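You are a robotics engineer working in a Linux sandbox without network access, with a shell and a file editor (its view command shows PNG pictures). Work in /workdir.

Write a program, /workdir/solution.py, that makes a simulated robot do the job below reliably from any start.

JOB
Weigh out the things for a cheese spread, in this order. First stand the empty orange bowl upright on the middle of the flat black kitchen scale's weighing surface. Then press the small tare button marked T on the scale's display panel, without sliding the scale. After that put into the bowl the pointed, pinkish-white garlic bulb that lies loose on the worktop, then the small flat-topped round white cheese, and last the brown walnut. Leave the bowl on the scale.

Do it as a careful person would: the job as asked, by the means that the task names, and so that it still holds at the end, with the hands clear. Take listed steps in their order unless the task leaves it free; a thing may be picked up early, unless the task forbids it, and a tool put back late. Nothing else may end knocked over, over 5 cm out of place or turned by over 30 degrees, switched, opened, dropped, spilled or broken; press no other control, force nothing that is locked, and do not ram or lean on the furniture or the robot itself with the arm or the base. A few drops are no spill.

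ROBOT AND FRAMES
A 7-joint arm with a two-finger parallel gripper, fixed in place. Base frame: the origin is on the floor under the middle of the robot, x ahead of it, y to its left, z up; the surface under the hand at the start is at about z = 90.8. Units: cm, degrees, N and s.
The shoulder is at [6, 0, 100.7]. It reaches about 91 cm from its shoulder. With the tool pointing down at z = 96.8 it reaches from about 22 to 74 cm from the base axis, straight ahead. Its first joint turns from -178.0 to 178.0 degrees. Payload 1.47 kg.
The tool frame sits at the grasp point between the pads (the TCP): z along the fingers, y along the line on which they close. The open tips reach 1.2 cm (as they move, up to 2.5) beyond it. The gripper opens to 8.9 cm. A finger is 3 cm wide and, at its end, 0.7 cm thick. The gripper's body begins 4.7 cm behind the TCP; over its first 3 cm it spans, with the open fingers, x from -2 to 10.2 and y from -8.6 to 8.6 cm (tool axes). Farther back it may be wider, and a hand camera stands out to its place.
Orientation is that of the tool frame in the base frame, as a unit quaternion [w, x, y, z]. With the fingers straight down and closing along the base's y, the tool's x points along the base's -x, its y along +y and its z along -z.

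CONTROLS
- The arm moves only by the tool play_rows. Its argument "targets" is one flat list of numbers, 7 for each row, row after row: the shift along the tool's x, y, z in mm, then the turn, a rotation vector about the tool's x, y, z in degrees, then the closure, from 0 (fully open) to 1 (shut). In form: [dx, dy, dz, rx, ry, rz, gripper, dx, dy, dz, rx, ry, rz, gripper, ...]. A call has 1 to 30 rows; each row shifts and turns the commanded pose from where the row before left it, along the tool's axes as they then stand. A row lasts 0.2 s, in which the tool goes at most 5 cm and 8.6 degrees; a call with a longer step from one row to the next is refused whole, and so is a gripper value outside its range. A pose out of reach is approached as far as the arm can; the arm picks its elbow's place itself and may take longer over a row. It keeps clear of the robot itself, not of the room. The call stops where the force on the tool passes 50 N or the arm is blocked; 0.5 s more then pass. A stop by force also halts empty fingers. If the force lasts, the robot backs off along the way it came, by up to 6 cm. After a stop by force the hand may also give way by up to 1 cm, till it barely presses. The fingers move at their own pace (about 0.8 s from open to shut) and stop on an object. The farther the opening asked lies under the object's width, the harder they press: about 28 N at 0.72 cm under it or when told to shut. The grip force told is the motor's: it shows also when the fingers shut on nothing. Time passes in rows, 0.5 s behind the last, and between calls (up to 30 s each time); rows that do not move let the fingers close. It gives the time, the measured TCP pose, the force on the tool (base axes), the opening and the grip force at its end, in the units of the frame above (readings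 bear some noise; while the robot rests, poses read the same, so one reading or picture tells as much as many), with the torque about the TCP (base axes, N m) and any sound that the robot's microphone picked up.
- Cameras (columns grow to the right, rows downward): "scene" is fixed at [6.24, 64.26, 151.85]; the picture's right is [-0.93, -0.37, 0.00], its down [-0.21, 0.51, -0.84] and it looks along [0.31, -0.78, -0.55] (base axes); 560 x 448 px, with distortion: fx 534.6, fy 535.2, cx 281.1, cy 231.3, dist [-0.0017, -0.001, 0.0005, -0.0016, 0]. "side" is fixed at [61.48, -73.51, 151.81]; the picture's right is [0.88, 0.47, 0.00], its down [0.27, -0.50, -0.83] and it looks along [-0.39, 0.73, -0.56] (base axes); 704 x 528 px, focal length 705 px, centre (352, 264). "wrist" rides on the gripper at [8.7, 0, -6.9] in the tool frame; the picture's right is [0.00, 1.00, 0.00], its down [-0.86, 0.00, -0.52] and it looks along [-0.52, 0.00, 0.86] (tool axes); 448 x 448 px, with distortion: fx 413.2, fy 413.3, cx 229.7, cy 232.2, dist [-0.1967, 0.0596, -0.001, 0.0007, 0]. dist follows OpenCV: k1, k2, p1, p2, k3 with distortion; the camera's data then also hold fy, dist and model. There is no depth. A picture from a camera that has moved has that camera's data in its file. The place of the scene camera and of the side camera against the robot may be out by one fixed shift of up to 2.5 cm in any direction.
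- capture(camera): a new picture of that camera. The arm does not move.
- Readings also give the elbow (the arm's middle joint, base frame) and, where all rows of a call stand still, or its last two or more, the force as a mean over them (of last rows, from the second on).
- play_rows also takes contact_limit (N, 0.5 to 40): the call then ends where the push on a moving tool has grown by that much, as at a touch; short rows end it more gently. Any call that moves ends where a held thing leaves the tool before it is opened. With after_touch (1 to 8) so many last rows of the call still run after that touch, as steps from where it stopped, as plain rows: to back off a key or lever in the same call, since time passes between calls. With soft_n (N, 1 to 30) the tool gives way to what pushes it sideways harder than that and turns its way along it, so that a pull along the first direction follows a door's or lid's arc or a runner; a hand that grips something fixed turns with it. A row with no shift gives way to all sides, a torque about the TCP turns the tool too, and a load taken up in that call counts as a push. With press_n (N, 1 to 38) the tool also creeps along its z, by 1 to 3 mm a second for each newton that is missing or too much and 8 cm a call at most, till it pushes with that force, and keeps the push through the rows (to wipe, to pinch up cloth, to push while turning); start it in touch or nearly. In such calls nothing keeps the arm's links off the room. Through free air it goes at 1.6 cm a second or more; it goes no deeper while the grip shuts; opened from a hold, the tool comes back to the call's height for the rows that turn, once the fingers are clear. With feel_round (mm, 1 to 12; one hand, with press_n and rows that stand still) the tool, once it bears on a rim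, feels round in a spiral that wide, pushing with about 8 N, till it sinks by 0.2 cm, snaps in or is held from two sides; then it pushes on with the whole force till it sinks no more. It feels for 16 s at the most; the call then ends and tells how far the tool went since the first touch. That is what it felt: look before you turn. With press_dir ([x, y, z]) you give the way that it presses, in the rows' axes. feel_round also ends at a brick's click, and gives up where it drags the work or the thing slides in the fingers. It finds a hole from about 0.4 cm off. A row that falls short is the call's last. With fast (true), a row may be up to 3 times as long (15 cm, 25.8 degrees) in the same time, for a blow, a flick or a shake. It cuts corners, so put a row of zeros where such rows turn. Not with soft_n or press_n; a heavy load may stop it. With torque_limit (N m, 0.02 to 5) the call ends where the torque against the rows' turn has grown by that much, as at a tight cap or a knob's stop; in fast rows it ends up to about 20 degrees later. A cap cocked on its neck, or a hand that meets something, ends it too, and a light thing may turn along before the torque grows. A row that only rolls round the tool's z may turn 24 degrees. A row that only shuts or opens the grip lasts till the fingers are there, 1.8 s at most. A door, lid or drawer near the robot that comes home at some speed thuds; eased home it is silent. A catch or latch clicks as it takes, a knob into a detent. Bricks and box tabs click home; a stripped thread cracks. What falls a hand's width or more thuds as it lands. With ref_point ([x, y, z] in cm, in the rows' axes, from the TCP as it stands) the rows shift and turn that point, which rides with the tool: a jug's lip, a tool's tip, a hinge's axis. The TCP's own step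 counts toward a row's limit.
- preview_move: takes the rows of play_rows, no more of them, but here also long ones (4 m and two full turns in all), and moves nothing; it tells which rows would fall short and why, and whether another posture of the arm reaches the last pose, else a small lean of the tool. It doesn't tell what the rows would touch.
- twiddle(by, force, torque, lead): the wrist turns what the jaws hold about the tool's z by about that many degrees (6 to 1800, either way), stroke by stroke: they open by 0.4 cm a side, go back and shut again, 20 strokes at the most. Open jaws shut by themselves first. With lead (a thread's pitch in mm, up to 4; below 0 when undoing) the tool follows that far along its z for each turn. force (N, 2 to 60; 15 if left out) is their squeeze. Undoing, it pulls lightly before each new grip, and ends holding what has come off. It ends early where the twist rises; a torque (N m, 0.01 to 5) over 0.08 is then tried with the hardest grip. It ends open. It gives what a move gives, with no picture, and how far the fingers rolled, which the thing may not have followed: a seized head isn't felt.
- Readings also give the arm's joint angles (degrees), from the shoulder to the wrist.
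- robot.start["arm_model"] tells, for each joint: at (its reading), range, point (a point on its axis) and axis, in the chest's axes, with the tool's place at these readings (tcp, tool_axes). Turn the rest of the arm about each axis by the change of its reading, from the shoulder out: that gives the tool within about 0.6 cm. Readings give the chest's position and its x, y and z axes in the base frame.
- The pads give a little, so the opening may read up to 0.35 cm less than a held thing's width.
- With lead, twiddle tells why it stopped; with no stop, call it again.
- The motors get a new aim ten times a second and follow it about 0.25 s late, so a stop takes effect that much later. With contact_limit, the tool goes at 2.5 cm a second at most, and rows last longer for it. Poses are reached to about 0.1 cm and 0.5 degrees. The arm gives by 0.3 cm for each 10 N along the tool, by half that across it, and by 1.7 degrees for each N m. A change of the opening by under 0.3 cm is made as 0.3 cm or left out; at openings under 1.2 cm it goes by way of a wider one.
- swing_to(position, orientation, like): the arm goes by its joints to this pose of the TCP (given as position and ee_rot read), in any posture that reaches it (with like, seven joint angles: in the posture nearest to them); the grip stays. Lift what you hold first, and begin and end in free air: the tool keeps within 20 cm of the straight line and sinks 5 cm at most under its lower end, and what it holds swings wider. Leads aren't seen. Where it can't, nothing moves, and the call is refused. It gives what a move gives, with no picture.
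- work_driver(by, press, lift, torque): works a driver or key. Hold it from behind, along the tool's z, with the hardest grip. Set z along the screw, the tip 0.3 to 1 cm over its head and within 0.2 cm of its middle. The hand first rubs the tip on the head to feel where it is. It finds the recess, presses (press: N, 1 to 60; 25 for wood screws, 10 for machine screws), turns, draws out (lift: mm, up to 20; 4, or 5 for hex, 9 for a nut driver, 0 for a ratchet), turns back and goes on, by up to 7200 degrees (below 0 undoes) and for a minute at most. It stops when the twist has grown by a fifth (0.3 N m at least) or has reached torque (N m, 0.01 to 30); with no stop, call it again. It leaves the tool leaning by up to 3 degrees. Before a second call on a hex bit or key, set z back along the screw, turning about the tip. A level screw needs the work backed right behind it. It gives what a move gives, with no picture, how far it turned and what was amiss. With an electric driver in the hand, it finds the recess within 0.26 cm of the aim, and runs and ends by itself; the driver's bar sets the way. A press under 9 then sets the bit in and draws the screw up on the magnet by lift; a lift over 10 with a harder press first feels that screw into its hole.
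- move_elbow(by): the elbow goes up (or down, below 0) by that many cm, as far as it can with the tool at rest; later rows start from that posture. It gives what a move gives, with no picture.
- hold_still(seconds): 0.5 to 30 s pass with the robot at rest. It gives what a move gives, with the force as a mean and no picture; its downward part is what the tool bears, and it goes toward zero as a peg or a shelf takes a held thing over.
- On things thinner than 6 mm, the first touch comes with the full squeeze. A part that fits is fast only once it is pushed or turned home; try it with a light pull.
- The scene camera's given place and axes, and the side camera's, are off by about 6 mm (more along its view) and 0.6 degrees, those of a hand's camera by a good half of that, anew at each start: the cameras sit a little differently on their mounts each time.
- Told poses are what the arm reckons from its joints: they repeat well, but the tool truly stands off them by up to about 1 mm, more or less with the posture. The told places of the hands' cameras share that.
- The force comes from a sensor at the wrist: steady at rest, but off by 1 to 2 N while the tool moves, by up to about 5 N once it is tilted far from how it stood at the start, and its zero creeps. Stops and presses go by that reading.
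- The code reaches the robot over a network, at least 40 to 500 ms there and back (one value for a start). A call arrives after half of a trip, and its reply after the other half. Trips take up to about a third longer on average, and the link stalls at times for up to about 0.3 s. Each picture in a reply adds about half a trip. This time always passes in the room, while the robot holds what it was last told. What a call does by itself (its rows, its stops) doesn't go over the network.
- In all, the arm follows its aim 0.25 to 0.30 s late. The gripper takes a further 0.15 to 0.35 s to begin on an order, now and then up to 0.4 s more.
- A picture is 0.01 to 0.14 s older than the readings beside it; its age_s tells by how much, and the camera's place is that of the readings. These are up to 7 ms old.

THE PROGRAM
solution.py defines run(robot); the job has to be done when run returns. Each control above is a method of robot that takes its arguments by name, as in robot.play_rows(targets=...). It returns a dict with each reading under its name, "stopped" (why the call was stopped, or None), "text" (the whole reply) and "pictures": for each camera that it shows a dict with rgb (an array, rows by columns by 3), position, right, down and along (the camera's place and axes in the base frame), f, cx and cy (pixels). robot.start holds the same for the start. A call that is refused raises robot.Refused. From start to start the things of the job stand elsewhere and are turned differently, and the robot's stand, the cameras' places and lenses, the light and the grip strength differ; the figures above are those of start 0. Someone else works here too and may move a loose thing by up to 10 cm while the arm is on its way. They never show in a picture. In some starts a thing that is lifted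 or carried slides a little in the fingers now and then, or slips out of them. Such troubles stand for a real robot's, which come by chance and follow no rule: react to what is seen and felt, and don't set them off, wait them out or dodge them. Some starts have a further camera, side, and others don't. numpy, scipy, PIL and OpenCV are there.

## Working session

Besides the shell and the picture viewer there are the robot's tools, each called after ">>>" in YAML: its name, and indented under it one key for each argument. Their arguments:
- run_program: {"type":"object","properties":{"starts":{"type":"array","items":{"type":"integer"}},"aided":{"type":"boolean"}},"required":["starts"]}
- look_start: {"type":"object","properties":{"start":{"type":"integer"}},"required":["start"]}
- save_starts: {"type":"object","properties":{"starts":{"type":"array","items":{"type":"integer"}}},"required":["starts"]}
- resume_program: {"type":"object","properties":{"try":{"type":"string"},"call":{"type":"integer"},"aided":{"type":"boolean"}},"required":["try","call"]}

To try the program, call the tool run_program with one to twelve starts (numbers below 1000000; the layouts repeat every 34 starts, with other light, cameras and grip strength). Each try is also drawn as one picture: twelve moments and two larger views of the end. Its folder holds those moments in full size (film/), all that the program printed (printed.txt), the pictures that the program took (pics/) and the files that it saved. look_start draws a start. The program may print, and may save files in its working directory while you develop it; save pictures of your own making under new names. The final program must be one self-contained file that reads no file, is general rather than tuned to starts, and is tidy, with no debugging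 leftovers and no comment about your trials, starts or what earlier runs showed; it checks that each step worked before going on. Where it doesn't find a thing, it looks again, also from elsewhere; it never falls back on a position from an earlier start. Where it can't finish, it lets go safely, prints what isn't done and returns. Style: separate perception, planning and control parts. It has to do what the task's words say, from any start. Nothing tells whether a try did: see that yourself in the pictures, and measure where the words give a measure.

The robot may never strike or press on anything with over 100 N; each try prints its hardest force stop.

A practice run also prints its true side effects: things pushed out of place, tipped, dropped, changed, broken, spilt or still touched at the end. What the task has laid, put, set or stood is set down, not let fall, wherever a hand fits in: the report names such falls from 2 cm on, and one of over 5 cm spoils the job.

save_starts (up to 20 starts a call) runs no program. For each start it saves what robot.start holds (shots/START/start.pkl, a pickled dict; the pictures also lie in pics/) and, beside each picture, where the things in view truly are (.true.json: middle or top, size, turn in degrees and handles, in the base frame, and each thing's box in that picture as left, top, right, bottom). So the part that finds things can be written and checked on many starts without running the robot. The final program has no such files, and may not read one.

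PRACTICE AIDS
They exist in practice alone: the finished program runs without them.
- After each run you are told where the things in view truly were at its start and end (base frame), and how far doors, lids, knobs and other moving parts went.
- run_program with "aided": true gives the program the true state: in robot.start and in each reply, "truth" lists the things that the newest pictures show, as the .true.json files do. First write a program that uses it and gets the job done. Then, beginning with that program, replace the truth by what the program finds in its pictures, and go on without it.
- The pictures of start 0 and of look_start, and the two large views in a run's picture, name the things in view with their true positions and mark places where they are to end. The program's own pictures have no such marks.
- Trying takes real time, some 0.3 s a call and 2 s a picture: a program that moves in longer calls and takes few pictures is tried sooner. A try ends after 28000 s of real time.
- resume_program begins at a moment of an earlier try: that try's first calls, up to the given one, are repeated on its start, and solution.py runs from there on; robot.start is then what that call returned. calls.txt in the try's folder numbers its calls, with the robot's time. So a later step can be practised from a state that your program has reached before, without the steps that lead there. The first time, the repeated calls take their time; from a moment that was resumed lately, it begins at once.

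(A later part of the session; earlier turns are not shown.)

>>> run_program:
  starts: [29,30,32,34,35,67]
  aided: true

```text
start 29: the program ran to its end; ended at 505 s after 394 calls; force stops 0; side effects: none; picture: runs/019_start29/film.png
truly, at the start (base frame, cm): cereal bowl middle [42.4, 36.9, 94.2], turned -109.0 degrees; kitchen scale pan top [22.3, 43.8, 92.5], turned -43.0 degrees; kitchen scale tare button middle [19.3, 32.4, 92.6], slid to -0.0 (shut 0.0, open 0.2); garlic middle [47.8, 9.4, 93.0], turned -69.0 degrees; goat cheese middle [62.3, 3.0, 92.2], turned -60.0 degrees; walnut middle [71.3, 11.8, 91.9], turned -124.0 degrees; kitchen scale middle [21.0, 42.4, 91.6], turned -43.0 degrees; garlic jar lid middle [48.3, 56.8, 106.3], turned -133.0 degrees; garlic jar middle [48.3, 56.8, 97.7], turned -133.0 degrees
truly, at the end (base frame, cm): cereal bowl middle [22.4, 43.9, 96.0], turned -119.0 degrees; kitchen scale pan top [22.3, 43.8, 92.5], turned -43.0 degrees; kitchen scale tare button middle [19.3, 32.4, 92.6], slid to -0.0 (shut 0.0, open 0.2); garlic middle [23.0, 45.5, 95.8], turned 116.0 degrees; goat cheese middle [21.1, 40.7, 98.2], turned -21.0 degrees; walnut middle [24.3, 47.8, 98.2], turned -44.0 degrees; kitchen scale middle [21.0, 42.4, 91.6], turned -43.0 degrees; garlic jar lid middle [48.3, 56.8, 106.3], turned -133.0 degrees; garlic jar middle [48.3, 56.8, 97.7], turned -133.0 degrees; wooden spoon middle [29.2, 76.0, 107.1], turned -133.0 degrees; garlic middle [45.6, 59.0, 93.3], turned 74.0 degrees
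truly, parts that move: kitchen scale tare button slides from 0 (shut) to 2 (open) mm: -0 at the start, -0 to 1.4 on the way, -0 at the end; air fryer drawer slides from 0 (shut) to 210 (open) mm: 0 at the start, 0 to 0 on the way, 0 at the end
Trying to stand the bowl on the middle of the scale: a move did not reach its end (injected drop).
Trying to put the garlic into the bowl: a move did not reach its end (injected drop).
Trying to put the cheese into the bowl: a move did not reach its end (injected drop).
Trying to put the walnut into the bowl: a move did not reach its end (injected drop).
Done: the bowl stands on the tared scale with the garlic, the cheese and the walnut in it.
END t 504.9 worktop 90.65 scale [22.27 43.67 92.45] bowl [22.35 43.82 92.45] cpu 48

start 30: the program ran to its end; ended at 618 s after 426 calls; force stops 0; side effects: none; picture: runs/019_start30/film.png
truly, at the start (base frame, cm): cereal bowl middle [28.1, 39.9, 95.3], turned -42.0 degrees; kitchen scale pan top [7.0, 47.0, 93.6], turned -38.0 degrees; kitchen scale tare button middle [4.8, 35.5, 93.7], slid to -0.0 (shut 0.0, open 0.2); garlic middle [36.7, 17.4, 94.1], turned -126.0 degrees; goat cheese middle [51.1, 8.3, 93.3], turned 113.0 degrees; walnut middle [44.3, 32.3, 93.0], turned -59.0 degrees; herb tin middle [51.3, 25.6, 94.1], turned -128.0 degrees
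truly, at the end (base frame, cm): cereal bowl middle [7.1, 47.0, 97.1], turned -11.0 degrees; kitchen scale pan top [7.0, 47.0, 93.6], turned -38.0 degrees; kitchen scale tare button middle [4.8, 35.5, 93.7], slid to -0.0 (shut 0.0, open 0.2); garlic middle [7.3, 48.7, 96.9], turned -49.0 degrees; goat cheese middle [6.9, 45.2, 98.4], turned 174.0 degrees; walnut middle [10.3, 49.2, 98.4], turned -50.0 degrees; kitchen scale middle [5.8, 45.6, 92.7], turned -38.0 degrees
truly, parts that move: kitchen scale tare button slides from 0 (shut) to 2 (open) mm: -0 at the start, -0 to 1 on the way, -0 at the end; plate warmer knob turns from 0 (shut) to 160 (open) degrees: 0 at the start, 0 to 0 on the way, 0 at the end
Trying to stand the bowl on the middle of the scale: a move did not reach its end (injected drop).
Trying to put it back: it slipped from the fingers.
Trying to put the garlic into the bowl: a move did not reach its end (injected drop).
Trying to put the cheese into the bowl: the cheese does not seem to be where it was.
Trying to put the cheese into the bowl: a move did not reach its end (injected drop).
Trying to put the walnut into the bowl: a move did not reach its end (injected drop).
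Done: the bowl stands on the tared scale with the garlic, the cheese and the walnut in it.
END t 617.5 worktop 91.80 scale [ 6.88 46.86 93.6 ] bowl [ 6.89 46.93 93.6 ] cpu 50

start 32: the program ran to its end; ended at 667 s after 498 calls; force stops 0; side effects: none; picture: runs/019_start32/film.png
truly, at the start (base frame, cm): cereal bowl middle [63.1, -9.6, 95.1], turned -14.0 degrees; kitchen scale pan top [61.2, 12.8, 93.4], turned -96.0 degrees; kitchen scale tare button middle [50.2, 8.5, 93.5], slid to -0.0 (shut 0.0, open 0.2); garlic middle [48.7, -21.1, 93.9], turned 140.0 degrees; goat cheese middle [54.7, -36.3, 93.1], turned 100.0 degrees; walnut middle [58.1, -24.7, 92.7], turned 116.0 degrees; kitchen scale middle [59.4, 13.0, 92.5], turned -96.0 degrees; cooker timer knob middle [46.6, 44.4, 85.2], turned to 0.0 degrees (shut 0.0, open 300.0)
truly, at the end (base frame, cm): cereal bowl middle [61.3, 12.5, 96.9], turned 1.0 degrees; kitchen scale pan top [61.2, 12.8, 93.4], turned -96.0 degrees; kitchen scale tare button middle [50.2, 8.5, 93.5], slid to -0.0 (shut 0.0, open 0.2); garlic middle [63.0, 13.1, 97.2], turned -143.0 degrees; goat cheese middle [59.6, 12.5, 97.9], turned -135.0 degrees; walnut middle [62.4, 9.8, 97.1], turned 27.0 degrees; kitchen scale middle [59.4, 13.0, 92.5], turned -96.0 degrees; wooden spoon middle [89.6, 10.6, 108.0], turned 173.0 degrees
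truly, parts that move: kitchen scale tare button slides from 0 (shut) to 2 (open) mm: -0 at the start, -0 to 1.2 on the way, -0 at the end; cooker timer knob turns from 0 (shut) to 300 (open) degrees: 0 at the start, 0 to 0 on the way, 0 at the end; plate warmer knob turns from 0 (shut) to 160 (open) degrees: 0 at the start, 0 to 0 on the way, 0 at the end; tall oven knob turns from 0 (shut) to 220 (open) degrees: 0 at the start, 0 to 0 on the way, 0 at the end; front right ring knob turns from 0 (shut) to 170 (open) degrees: 0 at the start, 0 to 0 on the way, 0 at the end
Trying to stand the bowl on the middle of the scale: a move did not reach its end (injected drop).
Trying to put the garlic into the bowl: a move did not reach its end (injected drop).
Trying to put the cheese into the bowl: the cheese does not seem to be where it was.
Trying to put the cheese into the bowl: a move did not reach its end (injected drop).
Trying to put the cheese into the bowl: a move did not reach its end (stopped in row 17: the held thing left the tool; the commanded pose is now the measured one).
Trying to put the walnut into the bowl: a move did not reach its end (injected drop).
Done: the bowl stands on the tared scale with the garlic, the cheese and the walnut in it.
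END t 666.8 worktop 91.49 scale [61.18 12.8  93.29] bowl [61.26 12.66 93.29] cpu 56

start 34: the program ran to its end; ended at 740 s after 696 calls; force stops 0; side effects: none; picture: runs/019_start34/film.png
truly, at the start (base frame, cm): cereal bowl middle [52.2, -6.1, 94.3], turned -92.0 degrees; kitchen scale pan top [40.1, 23.9, 92.6], turned -90.0 degrees; kitchen scale tare button middle [29.7, 18.3, 92.7], slid to -0.0 (shut 0.0, open 0.2); garlic middle [34.2, -36.4, 93.1], turned -135.0 degrees; goat cheese middle [38.9, -27.1, 92.3], turned 127.0 degrees; walnut middle [40.6, -15.7, 92.0], turned -99.0 degrees; kitchen scale middle [38.3, 23.9, 91.7], turned -90.0 degrees; garlic jar lid middle [73.7, 2.2, 106.4], turned -180.0 degrees; wooden spoon middle [74.7, 29.2, 107.3], turned -180.0 degrees; garlic jar middle [73.7, 2.2, 97.8], turned -180.0 degrees; garlic middle [73.4, 5.7, 93.4], turned 27.0 degrees
truly, at the end (base frame, cm): cereal bowl middle [44.0, 12.0, 95.1], turned -84.0 degrees; kitchen scale pan top [40.1, 24.0, 92.6], turned -89.0 degrees; kitchen scale tare button middle [29.7, 18.3, 92.7], slid to -0.0 (shut 0.0, open 0.2); garlic middle [34.2, -36.4, 93.1], turned -135.0 degrees; goat cheese middle [38.9, -27.1, 92.3], turned 127.0 degrees; walnut middle [40.6, -15.7, 92.0], turned -99.0 degrees; kitchen scale middle [38.3, 23.9, 91.7], turned -89.0 degrees
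truly, parts that move: kitchen scale tare button slides from 0 (shut) to 2 (open) mm: -0 at the start, -0 to -0 on the way, -0 at the end; cooker timer knob turns from 0 (shut) to 300 (open) degrees: 0 at the start, 0 to 0 on the way, 0 at the end
Trying to stand the bowl on the middle of the scale: a move did not reach its end (injected drop).
Trying to stand the bowl on the middle of the scale: the bowl was not found standing upright.
Trying to stand the bowl on the middle of the scale: the bowl was not found standing upright.
Trying to stand the bowl on the middle of the scale: the bowl was not found standing upright.
Trying to stand the bowl on the middle of the scale: the bowl was not found standing upright.
Trying to stand the bowl on the middle of the scale: the bowl was not found standing upright.
Not done: stand the bowl on the middle of the scale; press the tare button; put the garlic into the bowl; put the cheese into the bowl; put the walnut into the bowl; leave the bowl on the scale.
END t 739.5 worktop 90.90 scale [40.01 23.93 92.7 ] bowl [43.89 11.42 91.22] cpu 61

start 35: the program ran to its end; ended at 810 s after 592 calls; force stops 0; side effects: walnut was let fall 3 cm into its place; picture: runs/019_start35/film.png
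truly, at the start (base frame, cm): cereal bowl middle [45.1, 16.6, 94.5], turned -171.0 degrees; kitchen scale pan top [28.5, 42.5, 92.8], turned -50.0 degrees; kitchen scale tare button middle [24.1, 31.6, 92.9], slid to -0.0 (shut 0.0, open 0.2); garlic middle [69.9, 3.0, 93.3], turned -128.0 degrees; goat cheese middle [53.8, -8.0, 92.5], turned 7.0 degrees; walnut middle [53.0, 6.4, 92.2], turned 21.0 degrees
truly, at the end (base frame, cm): cereal bowl middle [27.6, 42.6, 96.3], turned -154.0 degrees; kitchen scale pan top [28.5, 42.5, 92.8], turned -50.0 degrees; kitchen scale tare button middle [24.1, 31.6, 92.9], slid to -0.0 (shut 0.0, open 0.2); garlic middle [27.8, 44.1, 96.7], turned -58.0 degrees; goat cheese middle [26.9, 40.9, 97.5], turned 137.0 degrees; walnut middle [31.1, 43.0, 96.9], turned -74.0 degrees; kitchen scale middle [27.2, 41.3, 91.9], turned -50.0 degrees; garlic jar lid middle [58.2, 49.4, 106.6], turned -140.0 degrees; garlic jar middle [58.2, 49.4, 98.0], turned -140.0 degrees; garlic middle [55.8, 51.9, 93.6], turned 66.0 degrees
truly, parts that move: kitchen scale tare button slides from 0 (shut) to 2 (open) mm: -0 at the start, -0 to 1.3 on the way, -0 at the end
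Trying to stand the bowl on the middle of the scale: a move did not reach its end (injected drop).
Trying to put the garlic into the bowl: a move did not reach its end (injected drop).
Trying to put the cheese into the bowl: the cheese does not seem to be where it was.
Trying to put the cheese into the bowl: a move did not reach its end (injected drop).
Trying to put the walnut into the bowl: a move did not reach its end (injected drop).
Trying to put the walnut into the bowl: the walnut does not seem to be where it was.
Done: the bowl stands on the tared scale with the garlic, the cheese and the walnut in it.
END t 809.2 worktop 91.01 scale [28.49 42.43 92.81] bowl [27.6  42.59 92.81] cpu 62

start 67: the program ran to its end; ended at 764 s after 696 calls; force stops 0; side effects: none; picture: runs/019_start67/film.png
truly, at the start (base frame, cm): cereal bowl middle [41.9, 51.7, 93.9], turned -67.0 degrees; kitchen scale pan top [18.1, 63.3, 92.2], turned -43.0 degrees; kitchen scale tare button middle [15.0, 52.0, 92.4], slid to -0.0 (shut 0.0, open 0.2); garlic middle [54.9, 15.4, 92.8], turned -142.0 degrees; goat cheese middle [56.4, 28.2, 91.9], turned -75.0 degrees; walnut middle [52.4, 35.3, 91.6], turned -125.0 degrees; herb tin middle [60.5, 38.3, 92.7], turned 47.0 degrees; kitchen scale middle [16.9, 62.0, 91.3], turned -43.0 degrees
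truly, at the end (base frame, cm): cereal bowl middle [27.1, 56.9, 94.9], turned -70.0 degrees; kitchen scale pan top [18.1, 63.3, 92.2], turned -43.0 degrees; kitchen scale tare button middle [15.0, 52.0, 92.4], slid to -0.0 (shut 0.0, open 0.2); garlic middle [54.9, 15.4, 92.8], turned -142.0 degrees; goat cheese middle [56.4, 28.2, 91.9], turned -75.0 degrees; walnut middle [52.4, 35.3, 91.6], turned -125.0 degrees; kitchen scale middle [16.9, 62.0, 91.3], turned -43.0 degrees; garlic jar lid middle [46.3, 74.2, 106.0], turned -133.0 degrees; garlic jar middle [46.3, 74.2, 97.4], turned -133.0 degrees; garlic middle [43.6, 76.4, 93.0], turned 74.0 degrees
truly, parts that move: kitchen scale tare button slides from 0 (shut) to 2 (open) mm: -0 at the start, -0 to -0 on the way, -0 at the end; freezer door turns from 0 (shut) to 88 (open) degrees: 0 at the start, 0 to 0 on the way, 0 at the end
Trying to stand the bowl on the middle of the scale: a move did not reach its end (injected drop).
Trying to stand the bowl on the middle of the scale: the bowl was not found standing upright.
Trying to stand the bowl on the middle of the scale: the bowl was not found standing upright.
Trying to stand the bowl on the middle of the scale: the bowl was not found standing upright.
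Trying to stand the bowl on the middle of the scale: the bowl was not found standing upright.
Trying to stand the bowl on the middle of the scale: the bowl was not found standing upright.
Not done: stand the bowl on the middle of the scale; press the tare button; put the garlic into the bowl; put the cheese into the bowl; put the walnut into the bowl; leave the bowl on the scale.
END t 764.0 worktop 90.37 scale [18.11 63.4  92.17] bowl [28.03 58.62 90.37] cpu 66
```

```bash
cd /workdir && cat dev/build.sh && wc -l dev/parts/* && cat dev/parts/a_base.py dev/parts/b_perception.py
```

```text
#!/bin/bash
cd /workdir
cat dev/parts/*.py > /tmp/final.py
if [ "$1" = final ]; then cp /tmp/final.py solution.py; else cat /tmp/final.py dev/debug.py > solution.py; fi
python3 -c "import solution" && wc -l /tmp/final.py
  156 dev/parts/a_base.py
  154 dev/parts/b_perception.py
  334 dev/parts/c_perception2.py
  315 dev/parts/d_planning.py
  115 dev/parts/e_control.py
  408 dev/parts/f_job.py
 1482 total
"""Weigh out garlic, cheese and a walnut into a bowl on a kitchen scale.

The file has four parts: perception (pictures to places), planning (places to
hand poses and paths), control (poses to robot calls) and the job, which runs
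the steps in order and checks each one.  Units are cm, degrees, N and s.
"""
from dataclasses import dataclass, field, replace
from functools import partial
from itertools import islice, product

import cv2
import numpy as np
from scipy import ndimage
from scipy.optimize import least_squares
from scipy.spatial import cKDTree
from scipy.spatial.transform import Rotation, Slerp

# =============================================================================
# The robot and the things
# =============================================================================

UP = np.array([0.0, 0.0, 1.0])
SHOULDER = np.array([6.0, 0.0, 100.7])
WRIST_BEHIND, WRIST_ASIDE = 24.7, 7.6       # the wrist joint against the TCP
ARM_REACH = 63.5                            # shoulder to wrist, short of stretched
FULL_OPENING = 8.9
CAMERA_AT = np.array([8.7, 0.0, -6.9])      # in the tool frame
CAMERA_AIM = np.array([-0.42, 0.0, 0.907])  # a line of sight that clears the fingertips
ROUGH_WORKTOP = 91.0                        # only until the height has been measured

# The scale's frame: origin in the middle of the weighing surface, x to the right, y away from the display.
SCALE_HEIGHT = 1.8
SCALE_CORNERS = np.array([[-8.5, -12.8], [8.5, 9.2]])
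DISPLAY_SIZE = np.array([6.05, 2.45])
DISPLAY_AT = np.array([0.0, -10.35, 0.0])
BUTTON_AT = np.array([5.45, -10.35, 0.3])
BUTTON_TRAVEL = 0.2
BRAND_AT = np.array([0.0, 7.35, 0.0])

BOWL_HEIGHT = 7.0
BOWL_RADIUS = 6.65
BOWL_STRIPE = (6.72, 6.75)                  # radius and height of the white stripe on the rim
BOWL_PINCHES = ((6.05, 5.0, 28.0), (6.55, 6.8, 19.0))     # radius, height and lean of the TCP: deep, shallow
BOWL_INSIDE = np.array([[0.0, 1.3], [2.2, 1.3], [3.6, 2.1], [4.6, 3.1], [5.2, 4.1],
                        [5.65, 5.1], [6.0, 6.1], [6.3, 7.0]])      # radius, height


@dataclass(frozen=True)
class Kind:
    """What is known beforehand about a small thing on the worktop."""
    name: str
    colour: str
    length: tuple               # range of the longest extent of its outline
    radius: float
    height: float
    middle: float               # height of its middle over its base
    roundness: float = 1.0      # of its side view: 1 for an ellipse, near 0 for a box
    least_width: float = 0.0
    squeeze: float = 0.0        # how far under its width the opening is set
    tip_height: float = 0.0     # height of the fingertips over its base in a grip
    overhang: float = 0.0       # how far off the middle of the pads it is held, to get it close to the bowl's wall


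GARLIC = Kind("garlic", "white", (4.0, 5.45), 2.35, 4.8, 2.0, 0.9, 3.4, 0.40, 0.8)
CHEESE = Kind("cheese", "white", (5.55, 7.2), 3.05, 3.0, 1.5, 0.3, 2.5, 0.20, 0.7)
WALNUT = Kind("walnut", "brown", (2.6, 4.5), 1.7, 3.0, 1.4, 1.0, 2.1, 0.40, 0.5, 0.55)
TIN = Kind("tin", "green", (6.5, 10.5), 4.2, 4.7, 2.3)
KINDS = (GARLIC, CHEESE, WALNUT, TIN)


class Trouble(Exception):
    """An attempt at a step did not work."""


def heading(degrees):
    """The level unit vector with this bearing."""
    return np.array([np.cos(np.radians(degrees)), np.sin(np.radians(degrees)), 0.0])


def circle(middle, radius, step=15):
    """Points on a level circle, this many degrees apart."""
    return middle + radius * np.array([heading(angle) for angle in range(0, 360, step)])


def bearing(vector):
    return float(np.degrees(np.arctan2(vector[1], vector[0])))


def azimuth(point):
    """The bearing of a point from the shoulder."""
    return bearing(point - SHOULDER)


def wrap(degrees):
    return (degrees + 180.0) % 360.0 - 180.0


def level_distance(a, b):
    return np.linalg.norm((a - b)[..., :2], axis=-1)


def turn(rotation_vector):
    """The rotation matrix of a rotation vector in degrees."""
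    return Rotation.from_rotvec(rotation_vector, degrees=True).as_matrix()


def fingertip_depth(opening):
    """How far the fingertips stand beyond the TCP; the fingers swing on links."""
    return float(np.sqrt(5.47 ** 2 - (opening / 2 - 0.85) ** 2) - 2.95)


@dataclass(frozen=True)
class Pose:
    """A frame in the base frame: its origin, and its axes as columns."""
    at: np.ndarray
    axes: np.ndarray

    def place(self, local):
        return self.at + np.asarray(local, float) @ self.axes.T

    def local(self, points):
        return (np.asarray(points, float) - self.at) @ self.axes

    def shifted(self, shift):
        return Pose(self.at + shift, self.axes)

    def backed(self, distance):
        """The pose drawn back along its own z."""
        return self.shifted(-distance * self.axes[:, 2])

    def angle_to(self, other):
        return float(np.degrees(Rotation.from_matrix(self.axes.T @ other.axes).magnitude()))


def no_points():
    return np.zeros((0, 3))


@dataclass
class Scene:
    """What has been found out about the worktop."""
    worktop: float = ROUGH_WORKTOP
    scale: Pose = None
    bowl: np.ndarray = None                                     # the middle of its base
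    contents: np.ndarray = field(default_factory=no_points)     # points on what it holds, against its base
    places: dict = field(default_factory=dict)                  # kind: the middle of that thing
    standing: np.ndarray = field(default_factory=no_points)     # points on everything else

    def over_scale(self, point):
        local = self.scale.local(point)[:2]
        return bool(np.all(local > SCALE_CORNERS[0]) and np.all(local < SCALE_CORNERS[1]))

    def base_under(self, point):
        return self.worktop + SCALE_HEIGHT * self.over_scale(point)


# =============================================================================
# Perception
# =============================================================================

class View:
    """A picture of the wrist camera with its projection and what the hand hides in it."""

    def __init__(self, picture, tool, opening, mount=np.zeros(6), held=None):
        self.rgb = np.ascontiguousarray(picture["rgb"][..., :3])
        self.lens = np.array([[picture["f"], 0, picture["cx"]],
                              [0, picture.get("fy", picture["f"]), picture["cy"]], [0, 0, 1.0]])
        self.distortion = np.array(picture.get("dist", np.zeros(5)), float)
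        u, _, vt = np.linalg.svd(np.array([picture[key] for key in ("right", "down", "along")], float).T)
        self.told = Pose(np.array(picture["position"], float), u @ vt)
        self.remount(mount)
        self.visible = self._visible(tool, opening, held)
        self.blob_cache = {}

    def remount(self, mount):
        """Correct the camera's told place by a shift and a turn in its own axes."""
        self.camera = Pose(self.told.place(mount[:3]), self.told.axes @ turn(mount[3:]))

    def project(self, points):
        local = self.camera.local(points)
        x, y = (np.clip(local[..., i] / np.maximum(local[..., 2], 0.1), -1.2, 1.2) for i in (0, 1))
        k1, k2, p1, p2, k3 = self.distortion
        r2 = x * x + y * y
        gain = 1 + r2 * (k1 + r2 * (k2 + r2 * k3))
        bent = np.stack([x * gain + 2 * p1 * x * y + p2 * (r2 + 2 * x * x),
                         y * gain + p1 * (r2 + 2 * y * y) + 2 * p2 * x * y], -1)
        return bent * np.diag(self.lens)[:2] + self.lens[:2, 2]

    def rays(self, pixels):
        pixels = np.asarray(pixels, float)
        flat = cv2.undistortPointsIter(pixels.reshape(-1, 1, 2), self.lens, self.distortion, None, None,
                                       (cv2.TERM_CRITERIA_COUNT, 15, 0)).reshape(-1, 2)
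        rays = np.c_[flat, np.ones(len(flat))] @ self.camera.axes.T
        return (rays / np.linalg.norm(rays, axis=1, keepdims=True)).reshape(pixels.shape[:-1] + (3,))

    def on_level(self, pixels, z):
        """Where the lines of sight of these pixels meet the level plane at height z."""
        rays = self.rays(pixels)
        return self.camera.at + rays * ((z - self.camera.at[2]) / np.minimum(rays[..., 2:], -0.05))

    def sample(self, image, points):
        pixels = self.project(points)
        return ndimage.map_coordinates(image, [pixels[..., 1], pixels[..., 0]], order=1, output=np.float32)

    def sees(self, points):
        return self.sample(self.visible, points) > 0.99

    def channel(self, colour):
        """An image in which things of this colour are bright and the worktop is dark."""
        red, green, blue = cv2.split(cv2.GaussianBlur(self.rgb.astype(np.float32), (0, 0), 0.8))
        if colour == "white":
            return np.minimum(np.minimum(red, green), blue)
        if colour == "green":
            return np.maximum(3 * (green - red), 0)
        if colour == "orange":
            return np.maximum(red - blue, 0)
        return red

    def _visible(self, tool, opening, held):
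        visible = np.zeros(self.rgb.shape[:2], np.uint8)
        visible[2:-2, 2:-2] = 1
        sections = ((fingertip_depth(opening) + 0.2, 1.0), (0.0, 1.7), (-2.5, 3.4))
        hidden = [[(x, side * (opening / 2 + y), z)
                   for z, thickness in sections for x in (-1.8, 1.8) for y in (-0.3, thickness)]
                  for side in (-1, 1)]
        for part in hidden if held is None else hidden + [held]:
            cv2.fillConvexPoly(visible, cv2.convexHull(self.project(tool.place(part)).astype(np.int32)), 0)
        return visible


def opened(mask, size):
    """A mask without its parts that are narrower than this many cells."""
    disc = cv2.getStructuringElement(cv2.MORPH_ELLIPSE, (size, size))
    return cv2.morphologyEx(mask.astype(np.uint8), cv2.MORPH_OPEN, disc)


# ---- Compact patches of one colour --------------------------------------------

@dataclass(frozen=True)
class Blob:
    view: View
    pixel: np.ndarray       # its middle
    outline: np.ndarray     # its convex outline across the line of sight, at unit distance
    across: np.ndarray      # the two axes of that outline in the base frame
    rgb: np.ndarray
    sharpness: float

    def at(self, z):
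        return self.view.on_level(self.pixel, z)

    def widths(self, middle):
        """Its extents along 36 directions, if its middle lies at this point."""
        angles = np.radians(np.arange(0, 180, 5))
        spans = np.ptp(self.outline @ np.array([np.cos(angles), np.sin(angles)]), axis=0)
        return spans * np.linalg.norm(middle - self.view.camera.at)

    def width_along(self, direction, middle):
        inplane = self.across @ direction
        span = np.ptp(self.outline @ (inplane / np.linalg.norm(inplane)))
        return float(span * np.linalg.norm(middle - self.view.camera.at))

    def hue_saturation(self):
        hue, saturation, _ = cv2.cvtColor(self.rgb.astype(np.float32)[None, None], cv2.COLOR_RGB2HSV)[0, 0]
        return wrap(float(hue)), float(saturation)


def make_blob(view, contour, sharpness):
    hull = cv2.convexHull(contour)
    rays = view.rays(hull[:, 0])
    sight = rays.mean(0) / np.linalg.norm(rays.mean(0))
    right = np.cross(view.camera.axes[:, 1], sight)
    right /= np.linalg.norm(right)
    across = np.array([right, np.cross(sight, right)])
    outline = (rays / (rays @ sight)[:, None]) @ across.T
    moments = cv2.moments((1000 * outline).astype(np.float32))
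    middle = np.array([moments["m10"], moments["m01"]]) / moments["m00"] / 1000
    inside = cv2.fillPoly(np.zeros(view.visible.shape, np.uint8), [contour], 1) > 0
    return Blob(view, view.project(view.camera.at + 30 * (sight + middle @ across)), outline - middle, across,
                np.median(view.rgb[inside], axis=0), sharpness)


def find_blobs(view, colour):
    """Wholly visible, nearly convex patches that stand out in a colour, each cut where its edge is sharpest."""
    if colour in view.blob_cache:
        return view.blob_cache[colour]
    image = view.channel(colour)
    shade = np.log(image + 25)
    edges = np.hypot(cv2.Sobel(shade, cv2.CV_32F, 1, 0), cv2.Sobel(shade, cv2.CV_32F, 0, 1)) / 8
    found = []
    for threshold in np.geomspace(30, 230, 26):
        mask = cv2.morphologyEx((image > threshold).astype(np.uint8), cv2.MORPH_CLOSE, np.ones((3, 3)))
        mask = opened(ndimage.binary_fill_holes(mask) if colour == "orange" else mask, 7)
        contours, links = cv2.findContours(mask, cv2.RETR_CCOMP, cv2.CHAIN_APPROX_NONE)
        for contour, link in zip(contours, links[0] if contours else ()):
            area = cv2.contourArea(contour)
            columns, rows = contour[:, 0].T
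            if link[3] >= 0 or area < 150 or not view.visible[rows, columns].all():
                continue
            sharpness = float(np.mean(np.percentile(edges[rows, columns], (10, 30, 50))))
            if area > 0.86 * cv2.contourArea(cv2.convexHull(contour)) and sharpness > 0.025:
                found.append((sharpness, area, contour[:, 0].mean(0), contour))
    kept = []
    for sharpness, area, middle, contour in sorted(found, key=lambda entry: -entry[0]):
        if all(np.linalg.norm(middle - other[2]) > 0.4 * np.sqrt(max(area, other[1]))
               or max(area, other[1]) > 3 * min(area, other[1]) for other in kept):
            kept.append((sharpness, area, middle, contour))
    view.blob_cache[colour] = [make_blob(view, contour, sharpness) for sharpness, _, _, contour in kept]
    return view.blob_cache[colour]
```

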